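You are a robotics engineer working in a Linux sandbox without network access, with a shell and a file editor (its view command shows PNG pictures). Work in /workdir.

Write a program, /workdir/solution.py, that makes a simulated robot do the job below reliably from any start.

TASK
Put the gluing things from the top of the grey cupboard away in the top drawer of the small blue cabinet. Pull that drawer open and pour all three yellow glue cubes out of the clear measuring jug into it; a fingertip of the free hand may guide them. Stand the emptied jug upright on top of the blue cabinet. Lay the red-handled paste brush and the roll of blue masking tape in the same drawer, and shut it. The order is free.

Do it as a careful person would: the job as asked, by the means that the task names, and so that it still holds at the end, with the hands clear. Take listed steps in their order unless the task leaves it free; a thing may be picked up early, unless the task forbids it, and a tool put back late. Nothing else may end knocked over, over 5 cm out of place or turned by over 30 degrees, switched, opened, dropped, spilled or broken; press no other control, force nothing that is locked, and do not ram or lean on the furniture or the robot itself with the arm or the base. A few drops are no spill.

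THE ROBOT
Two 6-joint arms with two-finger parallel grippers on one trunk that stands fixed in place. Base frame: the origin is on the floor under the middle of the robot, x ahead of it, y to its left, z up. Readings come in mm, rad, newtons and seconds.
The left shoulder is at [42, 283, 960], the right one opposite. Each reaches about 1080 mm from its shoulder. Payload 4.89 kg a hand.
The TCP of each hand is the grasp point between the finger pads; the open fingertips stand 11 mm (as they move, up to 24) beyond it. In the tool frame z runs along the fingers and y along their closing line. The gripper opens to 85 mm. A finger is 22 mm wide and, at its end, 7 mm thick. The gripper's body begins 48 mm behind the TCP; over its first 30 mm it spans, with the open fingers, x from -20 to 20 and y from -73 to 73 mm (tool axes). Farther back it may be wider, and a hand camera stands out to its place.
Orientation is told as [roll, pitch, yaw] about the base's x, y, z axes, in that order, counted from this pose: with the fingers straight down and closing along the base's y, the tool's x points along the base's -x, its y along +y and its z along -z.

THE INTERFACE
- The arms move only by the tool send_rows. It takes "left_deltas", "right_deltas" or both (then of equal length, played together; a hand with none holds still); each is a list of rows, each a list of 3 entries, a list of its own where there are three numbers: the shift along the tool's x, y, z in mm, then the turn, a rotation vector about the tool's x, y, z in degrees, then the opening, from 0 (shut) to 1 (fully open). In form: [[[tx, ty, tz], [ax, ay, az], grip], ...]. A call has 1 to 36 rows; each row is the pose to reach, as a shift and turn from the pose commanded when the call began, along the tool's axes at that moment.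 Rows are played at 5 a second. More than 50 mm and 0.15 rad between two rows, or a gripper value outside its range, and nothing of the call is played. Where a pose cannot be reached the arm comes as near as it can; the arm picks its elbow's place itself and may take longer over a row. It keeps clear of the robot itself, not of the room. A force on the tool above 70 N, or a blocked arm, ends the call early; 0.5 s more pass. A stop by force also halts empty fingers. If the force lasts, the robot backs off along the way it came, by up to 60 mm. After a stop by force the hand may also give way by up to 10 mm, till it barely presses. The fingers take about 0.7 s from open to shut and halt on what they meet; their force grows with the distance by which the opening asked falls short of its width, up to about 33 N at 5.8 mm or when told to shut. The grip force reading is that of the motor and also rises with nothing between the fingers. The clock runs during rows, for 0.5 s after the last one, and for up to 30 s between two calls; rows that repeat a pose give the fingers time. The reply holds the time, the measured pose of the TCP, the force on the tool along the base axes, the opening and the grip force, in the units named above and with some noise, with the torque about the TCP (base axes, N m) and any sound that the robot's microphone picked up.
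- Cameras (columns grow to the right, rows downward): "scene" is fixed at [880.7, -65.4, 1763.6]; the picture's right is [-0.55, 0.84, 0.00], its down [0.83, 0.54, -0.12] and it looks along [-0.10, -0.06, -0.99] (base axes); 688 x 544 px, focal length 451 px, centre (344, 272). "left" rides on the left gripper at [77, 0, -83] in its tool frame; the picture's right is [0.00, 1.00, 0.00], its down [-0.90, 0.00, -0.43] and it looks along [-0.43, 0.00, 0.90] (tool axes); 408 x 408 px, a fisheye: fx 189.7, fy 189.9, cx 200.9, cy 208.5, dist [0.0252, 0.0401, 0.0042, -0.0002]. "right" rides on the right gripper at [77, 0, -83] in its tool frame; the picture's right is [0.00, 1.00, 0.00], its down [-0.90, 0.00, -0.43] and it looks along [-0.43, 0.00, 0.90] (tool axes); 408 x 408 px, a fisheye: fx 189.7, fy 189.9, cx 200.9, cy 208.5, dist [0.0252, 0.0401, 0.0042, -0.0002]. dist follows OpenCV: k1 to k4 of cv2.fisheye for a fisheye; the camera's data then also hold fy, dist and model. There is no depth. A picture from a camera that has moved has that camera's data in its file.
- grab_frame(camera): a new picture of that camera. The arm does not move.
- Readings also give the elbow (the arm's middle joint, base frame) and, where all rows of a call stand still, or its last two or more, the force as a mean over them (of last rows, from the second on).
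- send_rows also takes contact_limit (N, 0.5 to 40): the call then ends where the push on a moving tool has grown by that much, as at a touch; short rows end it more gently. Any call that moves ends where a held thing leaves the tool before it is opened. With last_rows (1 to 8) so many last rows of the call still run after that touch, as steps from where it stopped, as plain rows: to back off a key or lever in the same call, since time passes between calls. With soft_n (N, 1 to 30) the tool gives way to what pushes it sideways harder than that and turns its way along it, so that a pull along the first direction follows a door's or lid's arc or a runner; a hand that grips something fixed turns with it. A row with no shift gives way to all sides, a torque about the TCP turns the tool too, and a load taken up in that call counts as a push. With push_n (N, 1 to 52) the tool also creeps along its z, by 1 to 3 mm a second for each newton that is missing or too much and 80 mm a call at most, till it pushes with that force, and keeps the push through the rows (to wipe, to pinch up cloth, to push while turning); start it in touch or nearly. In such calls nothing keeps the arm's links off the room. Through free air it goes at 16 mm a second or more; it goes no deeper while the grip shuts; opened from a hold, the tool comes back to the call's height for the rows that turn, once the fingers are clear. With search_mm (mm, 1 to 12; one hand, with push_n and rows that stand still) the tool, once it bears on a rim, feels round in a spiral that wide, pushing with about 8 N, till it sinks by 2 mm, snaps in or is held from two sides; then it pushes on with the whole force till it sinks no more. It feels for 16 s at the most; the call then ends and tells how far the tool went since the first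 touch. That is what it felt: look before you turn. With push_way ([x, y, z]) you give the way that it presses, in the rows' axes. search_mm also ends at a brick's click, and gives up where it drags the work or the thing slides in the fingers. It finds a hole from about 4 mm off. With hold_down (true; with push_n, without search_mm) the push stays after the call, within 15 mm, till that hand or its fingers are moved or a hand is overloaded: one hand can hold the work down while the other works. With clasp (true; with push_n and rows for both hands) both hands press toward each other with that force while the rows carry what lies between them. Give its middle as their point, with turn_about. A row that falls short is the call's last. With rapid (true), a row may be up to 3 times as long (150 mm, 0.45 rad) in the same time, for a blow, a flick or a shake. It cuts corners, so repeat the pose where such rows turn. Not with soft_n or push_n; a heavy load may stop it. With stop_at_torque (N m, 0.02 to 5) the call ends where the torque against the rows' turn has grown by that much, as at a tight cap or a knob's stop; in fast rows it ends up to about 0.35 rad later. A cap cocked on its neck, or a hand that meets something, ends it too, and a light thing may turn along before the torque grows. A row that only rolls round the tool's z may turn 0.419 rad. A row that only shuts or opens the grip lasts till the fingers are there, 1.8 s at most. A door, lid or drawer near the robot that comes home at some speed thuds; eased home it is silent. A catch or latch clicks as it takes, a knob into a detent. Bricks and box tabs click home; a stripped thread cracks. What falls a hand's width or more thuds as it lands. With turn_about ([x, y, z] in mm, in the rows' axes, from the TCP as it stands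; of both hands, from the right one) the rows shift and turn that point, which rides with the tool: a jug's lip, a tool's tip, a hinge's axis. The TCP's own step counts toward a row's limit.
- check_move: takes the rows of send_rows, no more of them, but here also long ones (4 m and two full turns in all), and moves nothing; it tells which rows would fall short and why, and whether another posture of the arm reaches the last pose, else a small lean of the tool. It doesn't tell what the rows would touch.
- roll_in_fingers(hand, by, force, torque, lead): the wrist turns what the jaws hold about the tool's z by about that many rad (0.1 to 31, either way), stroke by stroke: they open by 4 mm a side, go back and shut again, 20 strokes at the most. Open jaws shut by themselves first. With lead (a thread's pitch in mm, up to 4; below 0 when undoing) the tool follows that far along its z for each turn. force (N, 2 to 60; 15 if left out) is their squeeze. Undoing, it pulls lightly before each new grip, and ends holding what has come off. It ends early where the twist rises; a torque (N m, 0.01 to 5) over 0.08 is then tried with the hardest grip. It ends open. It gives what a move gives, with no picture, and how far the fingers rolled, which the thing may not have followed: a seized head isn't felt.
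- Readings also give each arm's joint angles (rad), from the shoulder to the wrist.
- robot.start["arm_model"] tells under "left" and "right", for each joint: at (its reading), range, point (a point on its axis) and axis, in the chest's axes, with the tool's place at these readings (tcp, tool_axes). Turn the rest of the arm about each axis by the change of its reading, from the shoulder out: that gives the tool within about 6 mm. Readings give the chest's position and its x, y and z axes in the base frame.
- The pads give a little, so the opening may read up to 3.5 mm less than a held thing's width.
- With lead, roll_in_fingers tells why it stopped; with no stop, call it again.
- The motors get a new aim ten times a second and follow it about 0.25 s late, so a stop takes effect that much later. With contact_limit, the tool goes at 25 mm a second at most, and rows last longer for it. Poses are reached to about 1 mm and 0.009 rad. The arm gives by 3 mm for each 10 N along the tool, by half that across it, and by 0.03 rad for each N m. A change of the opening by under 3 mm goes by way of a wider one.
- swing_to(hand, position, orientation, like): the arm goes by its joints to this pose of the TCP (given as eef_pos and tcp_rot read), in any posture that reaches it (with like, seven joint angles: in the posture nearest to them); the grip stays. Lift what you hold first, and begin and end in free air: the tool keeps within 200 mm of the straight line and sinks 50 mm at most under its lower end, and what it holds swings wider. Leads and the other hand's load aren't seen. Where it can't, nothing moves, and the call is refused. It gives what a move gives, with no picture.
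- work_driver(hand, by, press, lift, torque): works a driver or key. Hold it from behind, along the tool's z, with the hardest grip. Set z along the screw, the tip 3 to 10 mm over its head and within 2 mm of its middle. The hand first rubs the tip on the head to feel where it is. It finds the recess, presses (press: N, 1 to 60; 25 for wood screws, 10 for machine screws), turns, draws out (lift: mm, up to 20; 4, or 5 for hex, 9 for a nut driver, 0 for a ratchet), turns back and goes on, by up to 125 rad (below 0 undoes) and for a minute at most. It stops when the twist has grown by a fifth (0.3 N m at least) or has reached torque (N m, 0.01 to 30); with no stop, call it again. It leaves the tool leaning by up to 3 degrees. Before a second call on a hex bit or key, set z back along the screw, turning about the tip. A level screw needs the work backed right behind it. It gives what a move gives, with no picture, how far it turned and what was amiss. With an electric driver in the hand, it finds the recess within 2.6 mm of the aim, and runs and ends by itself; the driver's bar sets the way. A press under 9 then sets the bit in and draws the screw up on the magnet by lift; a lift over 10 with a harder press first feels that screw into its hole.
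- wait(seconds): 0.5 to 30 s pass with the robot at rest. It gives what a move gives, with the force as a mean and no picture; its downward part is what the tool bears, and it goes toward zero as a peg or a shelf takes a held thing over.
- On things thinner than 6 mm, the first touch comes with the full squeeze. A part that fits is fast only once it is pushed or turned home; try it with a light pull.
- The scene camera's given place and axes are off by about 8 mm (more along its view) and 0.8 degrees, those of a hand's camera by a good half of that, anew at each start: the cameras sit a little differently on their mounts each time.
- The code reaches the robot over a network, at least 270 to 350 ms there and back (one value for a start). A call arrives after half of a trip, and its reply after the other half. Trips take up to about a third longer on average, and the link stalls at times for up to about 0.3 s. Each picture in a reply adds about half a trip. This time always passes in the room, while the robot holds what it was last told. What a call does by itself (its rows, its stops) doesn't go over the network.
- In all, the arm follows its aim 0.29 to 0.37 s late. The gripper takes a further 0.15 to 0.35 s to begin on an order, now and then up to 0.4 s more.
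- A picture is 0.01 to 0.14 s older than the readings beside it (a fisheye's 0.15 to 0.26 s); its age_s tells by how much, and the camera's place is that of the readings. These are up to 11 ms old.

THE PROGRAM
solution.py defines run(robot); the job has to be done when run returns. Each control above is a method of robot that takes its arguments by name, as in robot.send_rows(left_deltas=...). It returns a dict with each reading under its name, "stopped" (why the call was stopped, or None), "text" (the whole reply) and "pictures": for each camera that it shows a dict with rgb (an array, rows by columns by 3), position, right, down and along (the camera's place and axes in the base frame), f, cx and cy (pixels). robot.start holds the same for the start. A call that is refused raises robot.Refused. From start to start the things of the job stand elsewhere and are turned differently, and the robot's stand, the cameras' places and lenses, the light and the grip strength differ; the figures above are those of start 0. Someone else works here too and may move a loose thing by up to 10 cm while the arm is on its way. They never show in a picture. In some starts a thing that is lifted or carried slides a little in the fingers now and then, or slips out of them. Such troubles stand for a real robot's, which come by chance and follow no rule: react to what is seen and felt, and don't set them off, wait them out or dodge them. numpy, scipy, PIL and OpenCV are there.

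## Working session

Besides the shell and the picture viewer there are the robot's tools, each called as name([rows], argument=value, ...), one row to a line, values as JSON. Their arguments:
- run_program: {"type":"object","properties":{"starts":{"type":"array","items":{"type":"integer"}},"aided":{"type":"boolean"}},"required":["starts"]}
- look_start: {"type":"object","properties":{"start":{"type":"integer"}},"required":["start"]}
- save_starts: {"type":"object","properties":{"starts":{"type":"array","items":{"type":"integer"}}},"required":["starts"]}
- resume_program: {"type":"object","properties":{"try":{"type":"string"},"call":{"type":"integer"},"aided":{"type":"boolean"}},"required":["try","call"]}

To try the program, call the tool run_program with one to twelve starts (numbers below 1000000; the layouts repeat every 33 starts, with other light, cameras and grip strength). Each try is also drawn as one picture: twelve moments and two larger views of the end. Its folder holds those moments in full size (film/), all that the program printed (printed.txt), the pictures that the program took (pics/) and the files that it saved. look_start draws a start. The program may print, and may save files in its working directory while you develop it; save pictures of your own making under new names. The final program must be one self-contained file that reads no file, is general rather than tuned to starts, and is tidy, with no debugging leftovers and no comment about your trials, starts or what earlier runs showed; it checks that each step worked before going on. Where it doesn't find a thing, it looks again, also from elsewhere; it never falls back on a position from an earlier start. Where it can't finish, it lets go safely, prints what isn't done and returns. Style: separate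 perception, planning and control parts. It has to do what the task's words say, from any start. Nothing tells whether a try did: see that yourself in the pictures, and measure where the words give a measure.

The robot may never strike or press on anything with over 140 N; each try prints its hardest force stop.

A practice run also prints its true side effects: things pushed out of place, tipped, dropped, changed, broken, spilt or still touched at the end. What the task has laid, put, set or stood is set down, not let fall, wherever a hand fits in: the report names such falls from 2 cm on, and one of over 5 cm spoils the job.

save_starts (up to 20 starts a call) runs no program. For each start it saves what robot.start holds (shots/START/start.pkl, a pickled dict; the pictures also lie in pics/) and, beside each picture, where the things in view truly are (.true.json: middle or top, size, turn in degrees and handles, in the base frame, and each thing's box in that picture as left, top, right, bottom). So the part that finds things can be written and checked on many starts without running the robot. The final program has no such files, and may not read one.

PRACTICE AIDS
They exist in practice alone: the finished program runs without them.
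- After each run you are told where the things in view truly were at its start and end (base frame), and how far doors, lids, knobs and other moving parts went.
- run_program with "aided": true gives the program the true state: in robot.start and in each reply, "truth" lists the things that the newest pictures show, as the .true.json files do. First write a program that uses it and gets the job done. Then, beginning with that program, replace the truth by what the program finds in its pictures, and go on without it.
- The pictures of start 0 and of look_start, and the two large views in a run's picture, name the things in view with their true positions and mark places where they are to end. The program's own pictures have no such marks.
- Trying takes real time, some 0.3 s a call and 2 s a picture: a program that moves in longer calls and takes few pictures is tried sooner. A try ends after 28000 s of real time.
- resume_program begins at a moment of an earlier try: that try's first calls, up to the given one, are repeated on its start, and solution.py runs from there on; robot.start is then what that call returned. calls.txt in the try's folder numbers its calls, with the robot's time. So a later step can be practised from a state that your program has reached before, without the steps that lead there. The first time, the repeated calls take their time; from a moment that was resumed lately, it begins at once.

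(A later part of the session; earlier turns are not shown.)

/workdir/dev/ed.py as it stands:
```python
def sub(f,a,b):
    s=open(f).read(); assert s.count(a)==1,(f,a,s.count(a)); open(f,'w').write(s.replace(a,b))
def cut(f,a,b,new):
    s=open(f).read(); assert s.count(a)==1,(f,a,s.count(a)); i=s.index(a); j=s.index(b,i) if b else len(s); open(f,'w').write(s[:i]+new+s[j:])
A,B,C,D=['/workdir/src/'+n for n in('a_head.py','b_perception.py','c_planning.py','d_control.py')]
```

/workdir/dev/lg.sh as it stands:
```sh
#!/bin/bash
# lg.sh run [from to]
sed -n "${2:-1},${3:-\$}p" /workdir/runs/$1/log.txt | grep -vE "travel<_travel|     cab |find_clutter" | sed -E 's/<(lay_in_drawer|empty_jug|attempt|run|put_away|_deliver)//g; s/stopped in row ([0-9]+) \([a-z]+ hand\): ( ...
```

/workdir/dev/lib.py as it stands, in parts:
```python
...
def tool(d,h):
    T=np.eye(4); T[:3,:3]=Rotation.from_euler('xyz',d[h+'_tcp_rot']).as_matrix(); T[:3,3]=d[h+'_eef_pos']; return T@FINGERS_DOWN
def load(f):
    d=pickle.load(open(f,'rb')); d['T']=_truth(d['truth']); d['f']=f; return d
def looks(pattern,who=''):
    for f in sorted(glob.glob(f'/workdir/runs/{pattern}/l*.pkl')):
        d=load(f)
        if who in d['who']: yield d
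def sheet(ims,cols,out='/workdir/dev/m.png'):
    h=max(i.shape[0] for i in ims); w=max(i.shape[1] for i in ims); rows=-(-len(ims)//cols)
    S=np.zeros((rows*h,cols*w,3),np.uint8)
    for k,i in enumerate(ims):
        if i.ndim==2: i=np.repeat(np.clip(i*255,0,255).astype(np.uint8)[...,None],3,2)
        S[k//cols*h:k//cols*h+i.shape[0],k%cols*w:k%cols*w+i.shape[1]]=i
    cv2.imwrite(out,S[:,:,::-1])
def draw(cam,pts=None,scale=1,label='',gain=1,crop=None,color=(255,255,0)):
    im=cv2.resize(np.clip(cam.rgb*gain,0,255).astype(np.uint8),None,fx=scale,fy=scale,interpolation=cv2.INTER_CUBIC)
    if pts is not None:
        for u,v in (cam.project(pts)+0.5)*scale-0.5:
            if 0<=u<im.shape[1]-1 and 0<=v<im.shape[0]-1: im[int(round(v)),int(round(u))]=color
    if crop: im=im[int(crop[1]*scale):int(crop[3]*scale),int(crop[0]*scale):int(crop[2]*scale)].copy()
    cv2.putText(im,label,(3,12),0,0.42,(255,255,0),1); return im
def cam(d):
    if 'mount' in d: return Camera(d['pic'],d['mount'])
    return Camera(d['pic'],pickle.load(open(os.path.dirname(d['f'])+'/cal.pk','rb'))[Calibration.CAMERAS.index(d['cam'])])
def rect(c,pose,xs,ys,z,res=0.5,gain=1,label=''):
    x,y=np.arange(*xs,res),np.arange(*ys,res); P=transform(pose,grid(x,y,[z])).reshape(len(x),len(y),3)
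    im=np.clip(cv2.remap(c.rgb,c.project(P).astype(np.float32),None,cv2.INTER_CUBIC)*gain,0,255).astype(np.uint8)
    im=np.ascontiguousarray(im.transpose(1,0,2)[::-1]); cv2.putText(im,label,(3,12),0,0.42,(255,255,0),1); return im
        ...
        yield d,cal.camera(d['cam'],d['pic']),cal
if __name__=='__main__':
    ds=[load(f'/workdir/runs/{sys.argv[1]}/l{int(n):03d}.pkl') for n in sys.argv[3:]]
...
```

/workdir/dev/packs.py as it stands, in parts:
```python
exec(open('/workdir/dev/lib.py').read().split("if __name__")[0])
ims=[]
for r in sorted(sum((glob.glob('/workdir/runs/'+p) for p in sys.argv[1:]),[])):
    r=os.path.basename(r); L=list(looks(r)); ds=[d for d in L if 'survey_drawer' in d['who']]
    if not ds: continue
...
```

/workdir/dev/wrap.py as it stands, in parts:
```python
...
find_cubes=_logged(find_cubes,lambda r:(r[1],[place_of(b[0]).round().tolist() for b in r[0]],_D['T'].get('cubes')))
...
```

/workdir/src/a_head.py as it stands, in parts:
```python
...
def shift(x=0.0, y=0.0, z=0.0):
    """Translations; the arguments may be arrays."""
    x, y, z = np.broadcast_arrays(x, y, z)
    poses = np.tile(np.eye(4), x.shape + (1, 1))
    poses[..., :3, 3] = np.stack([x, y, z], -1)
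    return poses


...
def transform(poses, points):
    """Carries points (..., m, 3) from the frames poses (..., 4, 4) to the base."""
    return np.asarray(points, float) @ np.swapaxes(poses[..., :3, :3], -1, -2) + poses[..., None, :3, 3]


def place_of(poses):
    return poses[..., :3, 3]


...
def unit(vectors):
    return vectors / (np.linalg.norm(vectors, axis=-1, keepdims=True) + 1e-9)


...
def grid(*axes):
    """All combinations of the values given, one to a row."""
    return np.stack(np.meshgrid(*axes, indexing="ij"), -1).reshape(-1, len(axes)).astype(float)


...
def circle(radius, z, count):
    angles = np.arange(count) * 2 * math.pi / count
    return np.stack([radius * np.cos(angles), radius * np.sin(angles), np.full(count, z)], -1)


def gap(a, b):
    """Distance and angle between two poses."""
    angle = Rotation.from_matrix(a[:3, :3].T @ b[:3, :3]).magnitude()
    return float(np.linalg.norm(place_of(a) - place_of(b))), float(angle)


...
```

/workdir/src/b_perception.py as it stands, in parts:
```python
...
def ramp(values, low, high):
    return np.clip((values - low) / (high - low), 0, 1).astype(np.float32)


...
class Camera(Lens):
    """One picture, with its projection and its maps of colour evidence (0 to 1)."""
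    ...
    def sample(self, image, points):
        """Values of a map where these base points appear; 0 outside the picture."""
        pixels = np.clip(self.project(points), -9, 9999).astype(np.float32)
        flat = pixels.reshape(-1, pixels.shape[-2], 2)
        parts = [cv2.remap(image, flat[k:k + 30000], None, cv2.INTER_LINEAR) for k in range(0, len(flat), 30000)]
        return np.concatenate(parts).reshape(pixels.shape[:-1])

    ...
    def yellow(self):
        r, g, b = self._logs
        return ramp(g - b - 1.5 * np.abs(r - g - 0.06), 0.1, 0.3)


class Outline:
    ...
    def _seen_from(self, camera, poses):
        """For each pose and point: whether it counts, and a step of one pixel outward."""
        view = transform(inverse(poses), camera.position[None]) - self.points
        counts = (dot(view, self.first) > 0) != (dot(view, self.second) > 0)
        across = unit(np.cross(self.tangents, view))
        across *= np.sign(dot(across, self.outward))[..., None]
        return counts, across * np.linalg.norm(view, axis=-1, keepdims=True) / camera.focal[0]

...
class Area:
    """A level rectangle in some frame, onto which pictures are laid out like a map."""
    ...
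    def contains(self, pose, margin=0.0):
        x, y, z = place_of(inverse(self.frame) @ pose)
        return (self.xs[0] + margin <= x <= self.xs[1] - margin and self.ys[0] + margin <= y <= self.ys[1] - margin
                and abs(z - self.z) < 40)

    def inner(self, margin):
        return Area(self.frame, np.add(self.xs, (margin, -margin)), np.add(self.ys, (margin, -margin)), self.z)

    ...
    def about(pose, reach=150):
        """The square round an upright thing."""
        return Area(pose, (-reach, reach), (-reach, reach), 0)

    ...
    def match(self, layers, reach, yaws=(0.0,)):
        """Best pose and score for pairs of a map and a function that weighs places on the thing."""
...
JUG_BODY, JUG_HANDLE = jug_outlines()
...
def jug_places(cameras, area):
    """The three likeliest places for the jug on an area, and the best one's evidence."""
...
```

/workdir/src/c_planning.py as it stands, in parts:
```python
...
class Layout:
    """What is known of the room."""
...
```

View /workdir/dev/m.png

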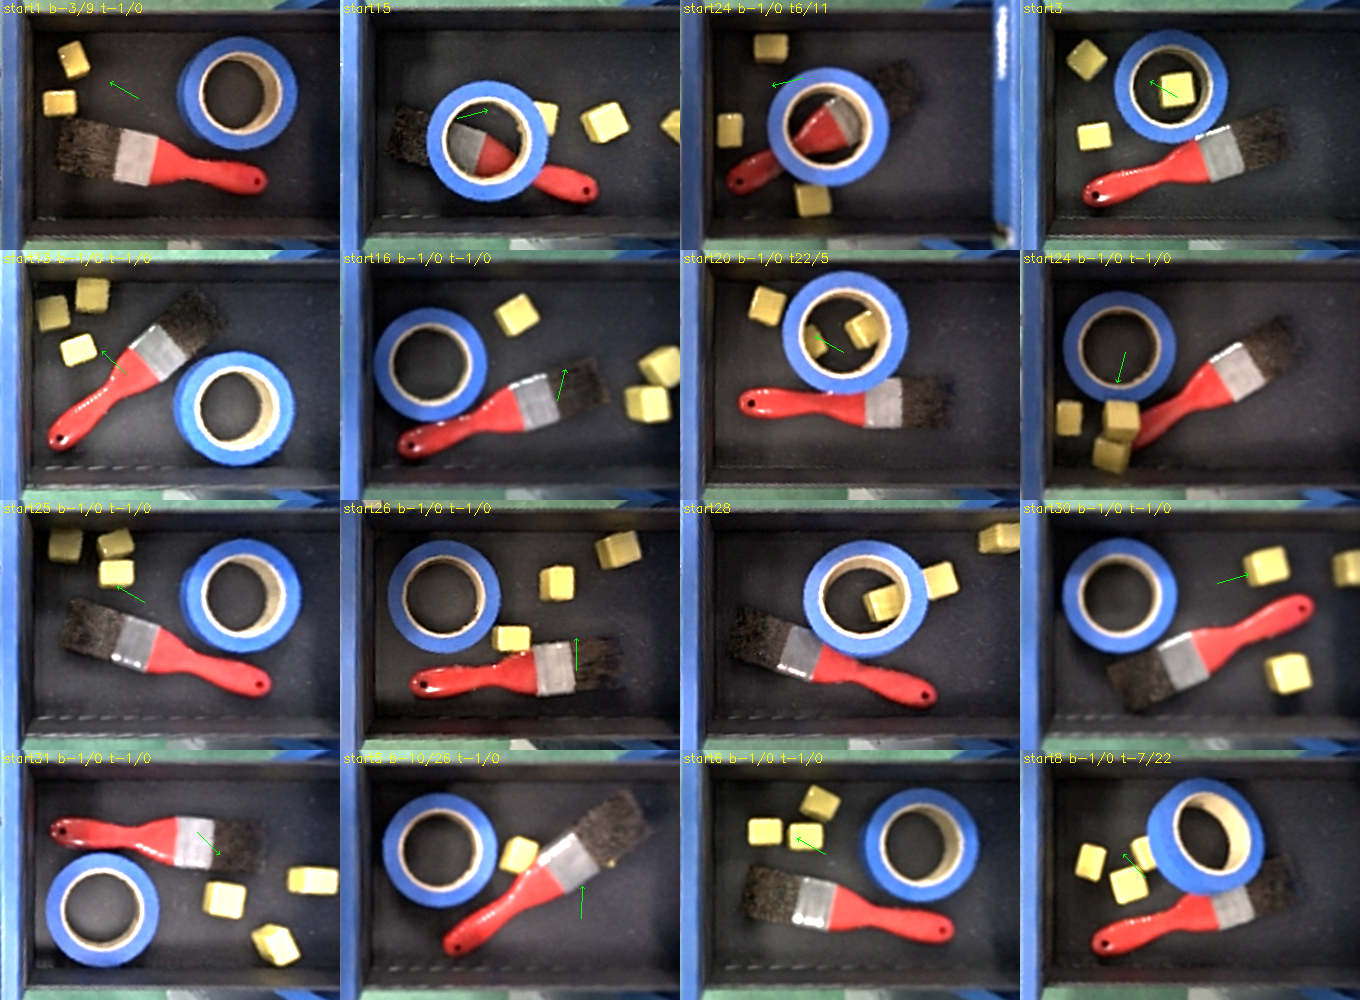

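```bash
cd /workdir && grep -E "find_cubes" runs/011_start1/log.txt | cut -c1-250; grep -E "find_cubes" runs/012_start5/log.txt | cut -c1-250;  dev/lg.sh 012_start5 | grep -A14 "crowded" | cut -c1-150; cat > dev/t_dbg.py <<'EOF'
exec(open('/workdir/dev/lib.py').read().split("if __name__")[0])
ims=[]
for r in ('011_start1','012_start5'):
  for d in list(looks(r,'survey_drawer'))[1:3]:
    c=cam(d); lay=d['layout']; f=lay['cabinet']@shift(-200-lay['opening'])
    ims.append(rect(c,f,(-10,330),(-125,125),528,1,2,r)); y=Camera(d['pic'],d['mount']); y.rgb=np.repeat(c.yellow[...,None]*255,3,2); ims.append(rect(y,f,(-10,330),(-125,125),528,1,1,r))
sheet(ims,4)
EOF
python3 dev/t_dbg.py
```

```text
     find_cubes (0, [], [[758.0, -212.0, 816.0], [758.0, -252.0, 816.0], [794.0, -232.0, 816.0]]) 0.0s
     find_cubes (0, [], [[422.0, 36.0, 527.0], [394.0, 92.0, 531.0], [408.0, 135.0, 531.0]]) 0.0s
     find_cubes (0, [], [[422.0, 36.0, 527.0], [394.0, 92.0, 531.0], [408.0, 135.0, 531.0]]) 0.0s
     find_cubes (2, [[395.0, 92.0, 516.0], [409.0, 134.0, 516.0]], [[422.0, 36.0, 527.0], [394.0, 92.0, 531.0], [408.0, 135.0, 531.0]]) 0.0s
     find_cubes (2, [[391.0, 91.0, 516.0], [409.0, 136.0, 516.0]], [[421.0, 36.0, 527.0], [394.0, 92.0, 531.0], [408.0, 135.0, 531.0]]) 0.0s
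     find_cubes (0, [], [[708.0, -282.0, 816.0], [708.0, -322.0, 816.0], [744.0, -302.0, 816.0]]) 0.0s
     find_cubes (0, [], [[498.0, 124.0, 527.0], [462.0, 139.0, 531.0], [539.0, 142.0, 527.0]]) 0.0s
     find_cubes (4, [[504.0, 133.0, 516.0]], [[498.0, 124.0, 527.0], [462.0, 139.0, 531.0], [539.0, 142.0, 527.0]]) 0.0s
     find_cubes (0, [], [[498.0, 124.0, 527.0], [462.0, 139.0, 531.0], [539.0, 142.0, 527.0]]) 0.0s
     find_cubes (1, [[462.0, 142.0, 516.0]], [[498.0, 124.0, 527.0], [462.0, 139.0, 531.0], [539.0, 142.0, 527.0]]) 0.0s
     delivery ('right',1,3.1,'lean',0,'crowded') 0.2s
80 t295.4 r send 1 grip<_come_before<_take [693,-602,934] w 78.0 F [-0.2,0.0,0.5] T [-0.04,0.03,0.0] 
81 look right _track<_take jug[798,141,620]81/0 brush[677,-625,800]49/0 tape[882,-452,800]-97/0 305.2
     found brush [678,-626,800] 49 err (-0.2,-1.4,-0.3)
82 t299.6 r send 11 feel<_run_in<_take [701,-601,885] w 78.0 F [0.1,0.7,0.0] T [-0.01,0.0,-0.03] 
83 look right _track<_take jug[798,141,620]81/0 brush[677,-625,800]49/0 tape[882,-452,800]-97/0 305.2
     found brush [678,-627,800] 49 err (-1.3,-1.8,-0.3)
84 t303.1 r send 8 feel<_run_in<_take [699,-600,852] w 78.0 F [0.1,-0.8,0.0] T [0.0,0.01,0.01] 
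85 look right _track<_take jug[798,141,620]81/0 brush[677,-625,800]49/0 tape[882,-452,800]-97/0 305.2
     found brush [679,-627,800] 48 err (0.0,-2.4,-0.7)
86 t306.4 r send 7 feel<_run_in<_take [700,-602,826] w 78.0 F [0.4,0.4,0.5] T [0.0,0.0,0.03] 
87 t308.8 r send 1 grip<_take [700,-602,826] w 51.2 F [-0.2,0.6,2.9] T [0.01,0.03,0.04] 
88 t310.7 r send 4 move<_carry<_take [700,-600,868] w 51.2 F [0.3,0.4,0.5] T [-0.01,-0.02,0.02] 
89 look right _ch<_carry<_take jug[798,141,620]81/0 brush[679,-624,842]48/0 tape[882,-452,800]-97/0 305.2
     inhand brush shift [2.0,-0.0,-1.6] yaw -1 tilt 0
```

View /workdir/dev/m.png

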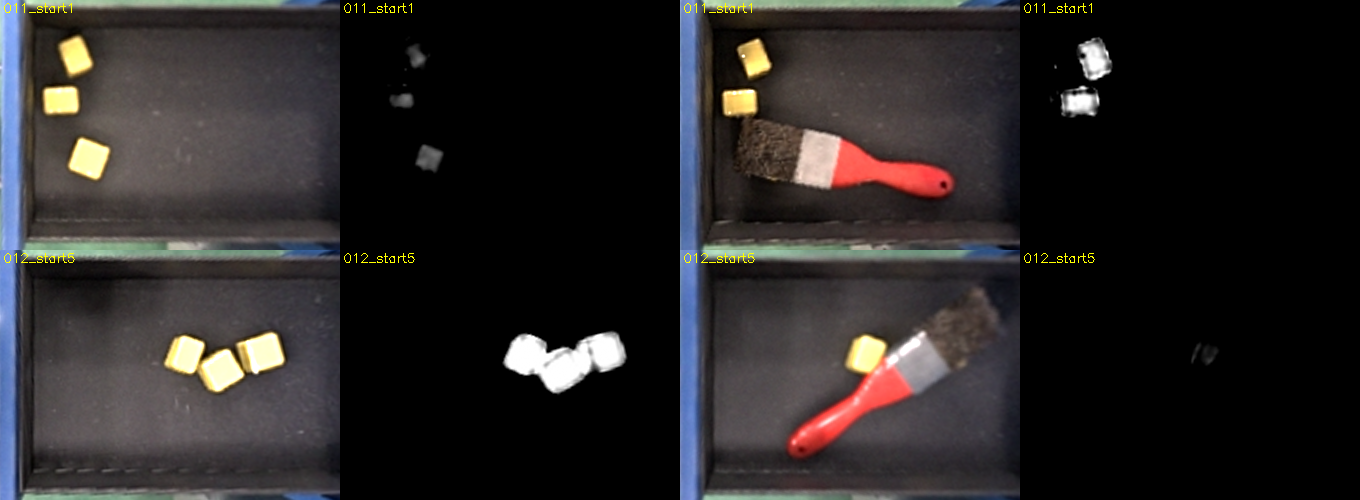

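```bash
cd /workdir && cat > dev/t_y.py <<'EOF'
exec(open('/workdir/dev/lib.py').read().split("if __name__")[0])
import collections
rows=collections.defaultdict(list)
for d in looks('01[12]*'):
    if not('survey' in d['who'] or 'inspect' in d['who']): continue
    c=cam(d); T=d['T']; r,g,b=[x.astype(np.float32) for x in c._logs]; raw=np.log(cv2.GaussianBlur(c.rgb,(0,0),0.7)+8)
    cast=(raw[...,0]-r)[0,0]-(raw[...,1]-g)[0,0],(raw[...,1]-g)[0,0]-(raw[...,2]-b)[0,0]
    def add(k,P):
        P=P[c.sample(c.clear,P[None])[0]>0.99]
        if len(P): rows[k].append([np.median(c.sample(m,P[None])) for m in(g-b,r-g,c.brightness,c.yellow)]+list(cast)+[d['f'][14:]])
    for q in T['cubes']:
        if q[2]<560 and 'drawer' in d['who'] : add('cube_drawer',np.array(q)+grid([-4,4],[-4,4],[q[2]-516]))
        if q[2]>800 and ('cupb' in d['who'] or 'insp' in d['who']): add('cube_jug',np.array(q)+grid([-4,4],[-4,4],[12]))
    if 'tape' in T and ('drawer' in d['who'] and T['tape'][2,3]<600 or 'cupb' in d['who'] and T['tape'][2,3]>700):
        v=unit((place_of(T['tape'])-c.position)*(1,1,0)); add('core'+('_d' if T['tape'][2,3]<600 else ''),place_of(T['tape'])+38*v+grid([0],[0],[12,16,20]))
for k,v in rows.items():
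    a=np.array([x[:6] for x in v]); print(k,len(a))
    for j,n in enumerate(('g-b','r-g','bright','yellow','cast rg','cast gb')): print('  ',n,np.percentile(a[:,j],[0,2,10,50,90,98,100]))
for x in sorted(rows['cube_drawer'],key=lambda x:x[3])[:60:3]: print(np.array(x[:6]),x[6])
pickle.dump(dict(rows),open('/tmp/y.pk','wb'))
im=np.zeros((500,700,3),np.uint8)
for k,col in(('cube_drawer',(255,255,0)),('cube_jug',(0,255,0)),('core',(255,0,0)),('core_d',(255,0,255))):
    for x in rows[k]: cv2.circle(im,(int(100+x[0]*500),int(350-x[1]*800)),2,col,-1)
for v in np.arange(0,1.2,.2): im[::4,int(100+v*500)]=120
for v in np.arange(-.1,.41,.1): im[int(350-v*800),::4]=120
sheet([im],1)
EOF
python3 dev/t_y.py
```

```text
cube_jug 192
   g-b [0.24 0.26 0.36 0.38 0.42 0.49 0.56]
   r-g [0.05 0.05 0.06 0.08 0.09 0.12 0.15]
   bright [4.55 4.59 4.66 4.86 5.02 5.19 5.24]
   yellow [0.58 0.67 0.97 1.   1.   1.   1.  ]
   cast rg [-0.02 -0.02 -0.01  0.06  0.06  0.08  0.09]
   cast gb [-0.04 -0.04 -0.03  0.04  0.04  0.06  0.06]
core 61
   g-b [0.15 0.15 0.18 0.2  0.21 0.22 0.23]
   r-g [0.09 0.1  0.11 0.12 0.13 0.15 0.15]
   bright [4.06 4.07 4.14 4.58 4.79 4.84 4.86]
   yellow [0.   0.   0.   0.03 0.13 0.19 0.2 ]
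   cast rg [-0.02 -0.02 -0.01  0.01  0.06  0.08  0.08]
   cast gb [-0.04 -0.04 -0.03  0.03  0.04  0.06  0.06]
cube_drawer 197
   g-b [-0.49 -0.48 -0.44  0.45  0.55  0.57  0.57]
   r-g [-0.36 -0.34 -0.27  0.13  0.2   0.27  0.29]
   bright [3.5  4.02 4.34 4.78 5.13 5.2  5.27]
   yellow [0.   0.   0.   0.97 1.   1.   1.  ]
   cast rg [-0.14 -0.1  -0.06 -0.02  0.01  0.06  0.07]
   cast gb [-0.05 -0.04 -0.03  0.04  0.08  0.11  0.14]
core_d 29
   g-b [-0.49 -0.49 -0.48 -0.09  0.21  0.31  0.41]
   r-g [-0.34 -0.34 -0.33  0.02  0.2   0.21  0.21]
   bright [3.65 3.77 4.15 4.46 4.78 4.85 4.87]
   yellow [0.   0.   0.   0.   0.   0.2  0.44]
   cast rg [-0.06 -0.05 -0.04 -0.02  0.01  0.05  0.07]
   cast gb [-0.03 -0.03 -0.02  0.04  0.08  0.08  0.08]
[ 0.06  0.18  3.65  0.   -0.01  0.1 ] 011_start1/l095.pkl
[-0.48 -0.25  4.57  0.   -0.03  0.08] 011_start1/l139.pkl
[-0.14 -0.07  4.61  0.   -0.03  0.02] 011_start15/l144.pkl
[-0.47 -0.3   4.5   0.    0.07  0.08] 011_start24/l154.pkl
[-0.46 -0.35  4.33  0.   -0.03  0.04] 011_start3/l125.pkl
[-0.   -0.01  4.98  0.   -0.01 -0.03] 012_start16/l072.pkl
[ 0.   -0.01  4.99  0.   -0.01 -0.03] 012_start16/l102.pkl
[-0.48 -0.32  4.48  0.   -0.02  0.02] 012_start16/l134.pkl
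[-0.46 -0.3   4.36  0.   -0.   -0.  ] 012_start20/l135.pkl
[-0.43 -0.26  4.42  0.    0.01  0.04] 012_start24/l364.pkl
[-0.44 -0.33  4.74  0.   -0.02 -0.03] 012_start25/l119.pkl
[-0.42 -0.29  4.4   0.    0.03  0.06] 012_start26/l129.pkl
[-0.2  -0.08  4.41  0.    0.01 -0.01] 012_start28/l151.pkl
[ 0.   -0.    5.07  0.    0.01 -0.  ] 012_start30/l092.pkl
[-0.12 -0.01  4.77  0.    0.01  0.06] 012_start30/l130.pkl
[ 0.   -0.02  5.2   0.    0.01 -0.04] 012_start31/l098.pkl
[ 0.   -0.02  5.2   0.    0.01 -0.04] 012_start31/l108.pkl
[ 0.   -0.02  5.14  0.    0.01 -0.04] 012_start31/l121.pkl
[ 0.01 -0.02  5.13  0.    0.01 -0.04] 012_start31/l145.pkl
[-0.13 -0.02  4.93  0.   -0.04 -0.03] 012_start31/l173.pkl
```

View /workdir/dev/m.png

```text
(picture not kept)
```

```bash
cd /workdir && python3 - <<'EOF'
exec(open('/workdir/dev/ed.py').read())
sub(B,"return ramp(g - b - 1.5 * np.abs(r - g - 0.06), 0.1, 0.3)","return ramp(g - b - 1.3 * np.abs(r - g - 0.27 * (g - b)), 0.13, 0.3)")
EOF
cat > dev/t_y2.py <<'EOF'
exec(open('/workdir/dev/lib.py').read().split("if __name__")[0])
for d in looks('01[12]*','survey_'):
    c=cam(d); T=d['T']; L=Layout(**{k:v for k,v in d['layout'].items()}); L.opening=T.get('now',L.opening)
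    if 'survey_drawer' in d['who']:
        b,n=find_cubes(c,L.drawer_floor); tc=[q for q in T['cubes'] if q[2]<600]
        if n!=len(tc): print(d['f'][14:],'drawer',n,len(tc),[k for k in('brush','tape') if k in T and T[k][2,3]<600])
    if 'survey_cupboard' in d['who'] or 'survey_cabinet' in d['who']:
        area=L.cupboard_top if 'cupboard' in d['who'].split('<')[0] else L.cabinet_top
        p,e=jug_places([c],area.inner(30)); there='jug' in T and area.contains(T['jug'])
        print('E',there,d['who'][7:10],round(float(e),2),round(gap(p[0],T['jug'])[0]) if there else '',find_cubes(c,Area.about(T['jug'],55))[1] if there else '',d['f'][14:])
EOF
python3 dev/t_y2.py > dev/o1.txt; grep -v '^E' dev/o1.txt; echo; grep '^E True cup' dev/o1.txt | sort -k4 -n | awk '{printf "%s/%s/%s ",$4,$5,$6}'; echo; echo; grep '^E True cab' dev/o1.txt | sort -k4 -n | awk '{printf "%s/%s/%s ",$4,$5,$6}'; echo; echo;  grep '^E False' dev/o1.txt | sort -k4 -n | awk '{printf "%s ",$4}'
```

```text
011_start1/l095.pkl drawer 2 3 ['brush']
011_start1/l119.pkl drawer 2 3 ['brush', 'tape']
011_start15/l057.pkl drawer 4 3 []
011_start15/l105.pkl drawer 4 0 []
011_start15/l132.pkl drawer 4 0 []
011_start3/l092.pkl drawer 3 0 []
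011_start3/l116.pkl drawer 4 0 []
012_start13/l075.pkl drawer 4 3 []
012_start13/l105.pkl drawer 4 3 ['brush']
012_start16/l067.pkl drawer 4 3 []
012_start16/l092.pkl drawer 4 3 ['brush']
012_start16/l122.pkl drawer 4 3 ['brush', 'tape']
012_start28/l089.pkl drawer 3 0 []
012_start28/l116.pkl drawer 3 0 []
012_start28/l139.pkl drawer 3 0 []
012_start30/l089.pkl drawer 4 3 ['brush']
012_start30/l114.pkl drawer 4 3 ['brush', 'tape']
012_start31/l095.pkl drawer 4 3 []
012_start31/l165.pkl drawer 4 3 ['brush', 'tape']
012_start5/l073.pkl drawer 4 3 []
012_start5/l099.pkl drawer 1 3 ['brush']
012_start5/l123.pkl drawer 1 3 ['brush', 'tape']
012_start6/l063.pkl drawer 4 3 []
012_start6/l111.pkl drawer 4 3 ['brush', 'tape']
012_start8/l069.pkl drawer 4 3 []

0.71/9/3 0.8/5/3 0.81/11/3 0.82/10/3 0.83/10/3 0.83/11/3 0.85/10/3 0.87/10/3 0.89/10/3 0.91/4/3 0.94/4/3 0.95/9/3 0.96/5/3 0.97/0/3 0.97/4/3 1.0/7/3 1.02/4/3 1.06/1/3 1.08/1/3 1.09/2/3 1.1/2/3 1.25/3/3 1.25/7/3 1.27/5/3 1.27/7/3 1.29/7/3 1.36/5/3 1.37/2/3 1.39/2/3 1.42/1/3 1.43/4/3 1.43/6/3 1.46/5/3 

0.64/11/0 0.77/4/0 0.79/6/0 0.82/8/0 0.84/3/0 0.94/1/0 0.95/2/0 0.96/0/0 0.96/3/0 0.96/3/0 0.96/7/0 0.97/3/0 0.97/5/0 0.98/4/0 0.98/5/0 0.99/4/0 

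0.43 0.49 0.5 0.5 0.52 0.52 0.53 0.54 0.54 0.55 0.55 0.55 0.56 0.56 0.56 0.56 0.57 0.58 0.58 0.58 0.59 0.59 0.59 0.59 0.59 0.59 0.6 0.6 0.61 0.61 0.61 0.61 0.62 0.62 0.62 0.62 0.63 0.65 0.96 
```

```bash
cd /workdir && grep -E '^E (False ... 0.(96|65|63)|True cab 0.(64|77)|True cup 0.(71|8) )' dev/o1.txt; cat > dev/t_dbg.py <<'EOF'
exec(open('/workdir/dev/lib.py').read().split("if __name__")[0])
import re
ims=[]
for l in open('/workdir/dev/o1.txt'):
    if re.match(r'E (False ... 0.(96|65)|True cab 0.(64|77)|True cup 0.(71|8) )',l):
        d=load('/workdir/runs/'+l.split()[-1]); c=cam(d); L=Layout(**d['layout'])
        area=L.cupboard_top if 'cup' in l else L.cabinet_top
        p,e=jug_places([c],area.inner(30))
        ims.append(draw(c,transform(p[0],JUG_BODY.points[-54:]),1.2,l.strip(),1.3)); ims.append(cv2.resize(np.clip(0.5+c.tint/24,0,1),None,fx=1.2,fy=1.2))
sheet(ims,4)
EOF
python3 dev/t_dbg.py
```

```text
E True cup 0.71 9 3 011_start1/l028.pkl
E True cab 0.64 11 0 012_start13/l062.pkl
E True cab 0.77 4 0 012_start13/l078.pkl
E False cup 0.65   012_start16/l094.pkl
E True cup 0.8 5 3 012_start24/l124.pkl
E False cab 0.96   012_start28/l087.pkl
E False cup 0.63   012_start6/l091.pkl
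```

View /workdir/dev/m.png

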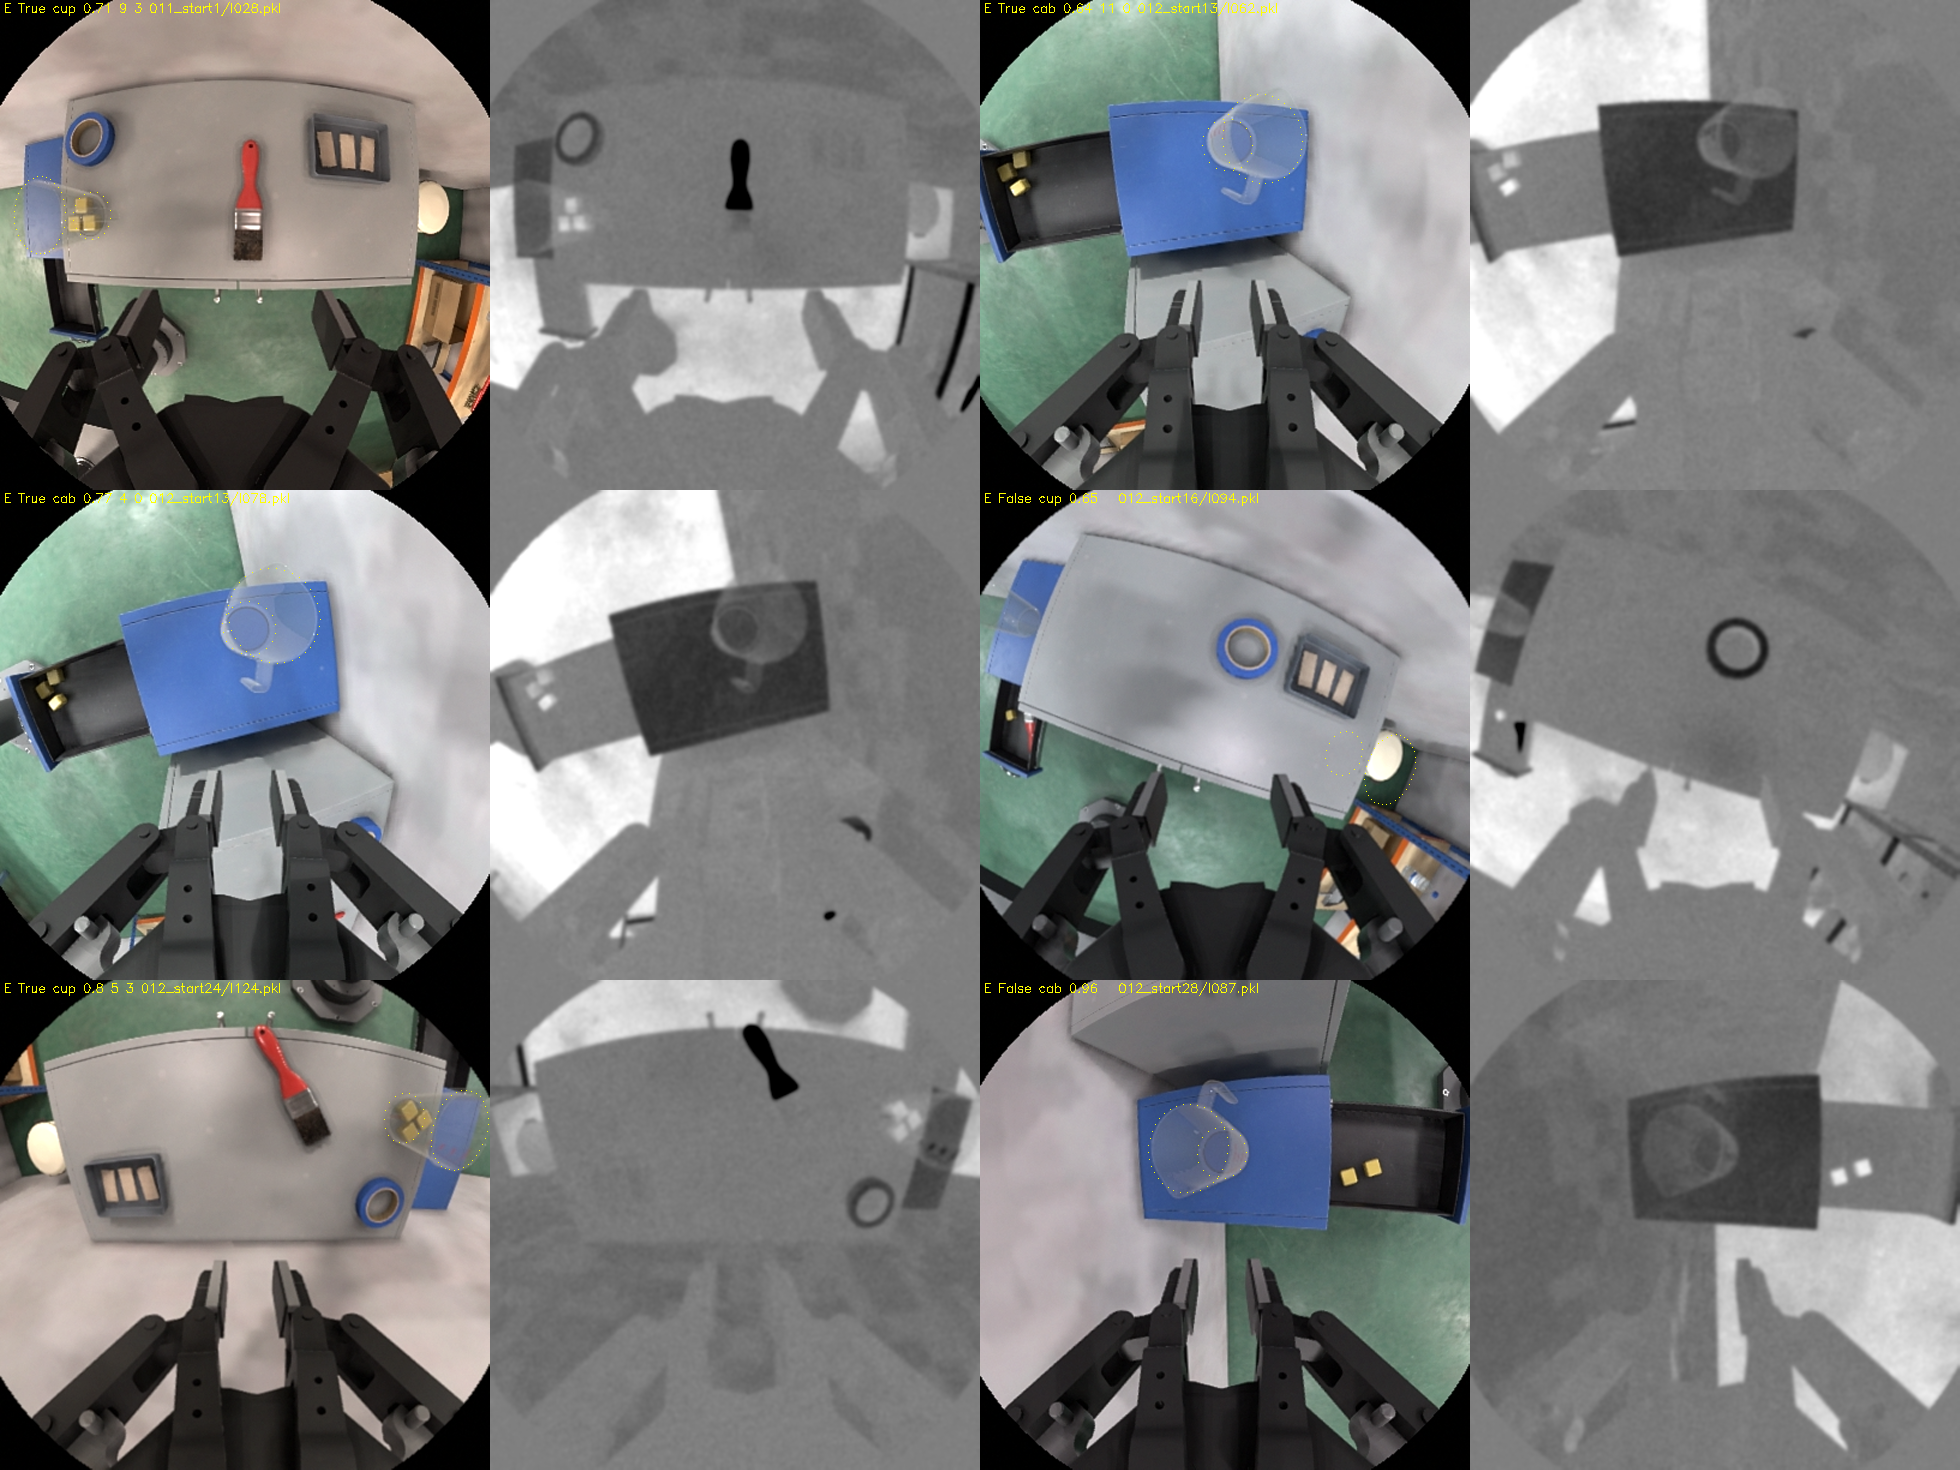

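```bash
cd /workdir && cat > dev/t_j6.py <<'EOF'
exec(open('/workdir/dev/lib.py').read().split("if __name__")[0])
P={'body':[],'handle':[]}; keep=[]
for d in looks('01[12]*'):
    T=d['T']
    if 'jug' not in T or T['jug_tilt'] or d['held'] or d['cam']=='scene' or 'calib' in d['who']: continue
    c=cam(d); J=T['jug']
    if np.linalg.norm(c.position-place_of(J))>650: continue
    w=d['who'].split('<')[0]
    if w=='_track' and np.linalg.norm(c.position-place_of(J)-(0,0,100))>330: continue
    if (w=='survey_cabinet')!=(J[2,3]<700) or w not in('survey_cabinet','survey_cupboard','_inspect_jug','_track'): continue
    if w=='_track' and np.linalg.norm(place_of(tool(d['last'],d['cam'])@shift(0,0,60))-place_of(J)-(0,0,110))>135: continue
    keep.append(d['f'])
    for k,o,px in(('body',JUG_BODY,1.5),('handle',JUG_HANDLE,2)):
        counts,ac=o._seen_from(c,J); ac=px*ac+unit(ac); a,b=transform(J,o.points-ac),transform(J,o.points+ac)
        ok=counts&(c.sample(c.clear,b[None])[0]>.99)
        P[k].append(np.c_[c.sample(c.tint,b[None])[0],c.sample(c.tint,a[None])[0]][ok])
pickle.dump(keep,open('/tmp/jugs.pk','wb')); print(len(keep))
for k,v in P.items():
    v=np.concatenate(v); print(k)
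    for lo,hi in zip((-30,-10,-7,-4,-2,-1,0,1,2,4,7,10),(-10,-7,-4,-2,-1,0,1,2,4,7,10,30)):
        m=(v[:,0]>=lo)&(v[:,0]<hi); 
        if m.sum(): print('  out',lo,hi,m.sum(),np.percentile(v[m,1]-v[m,0],[5,25,50,75,95]))
EOF
python3 dev/t_j6.py
```

```text
166
body
  out -30 -10 9 [2.87 3.63 4.9  5.33 8.83]
  out -10 -7 124 [1.08 1.78 2.39 3.94 5.2 ]
  out -7 -4 714 [0.58 1.49 1.92 2.76 4.19]
  out -4 -2 664 [-0.13  0.83  1.21  1.61  2.56]
  out -2 -1 1183 [0.2  0.64 0.89 1.16 1.62]
  out -1 0 1791 [-0.11  0.39  0.65  0.89  1.3 ]
  out 0 1 538 [-0.2   0.29  0.6   0.96  1.57]
  out 1 2 231 [-0.06  0.45  0.8   1.06  1.45]
  out 2 4 104 [-4.11  0.27  0.59  0.84  1.18]
  out 4 7 40 [-8.52 -7.35 -5.03 -3.13 -1.44]
  out 7 10 57 [-8.31 -4.05 -2.61 -2.   -1.13]
  out 10 30 2 [-8.55 -7.97 -7.25 -6.52 -5.94]
handle
  out -10 -7 42 [1.23 1.6  2.25 3.1  3.91]
  out -7 -4 393 [0.48 1.24 1.7  2.28 3.42]
  out -4 -2 410 [-0.91  0.4   1.05  1.53  2.69]
  out -2 -1 609 [-0.61  0.43  0.74  1.02  1.42]
  out -1 0 1044 [-0.62  0.11  0.47  0.8   1.25]
  out 0 1 581 [-0.78 -0.18  0.33  0.84  1.33]
  out 1 2 233 [-1.   -0.1   0.51  0.83  1.67]
  out 2 4 150 [-2.34 -0.68  0.13  0.97  3.54]
  out 4 7 98 [-3.57 -2.07 -0.83  0.32  1.79]
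  out 7 10 148 [-3.97 -2.93 -2.03 -1.55 -0.84]
  out 10 30 5 [-7.35 -6.22 -4.07 -3.85 -2.51]
```

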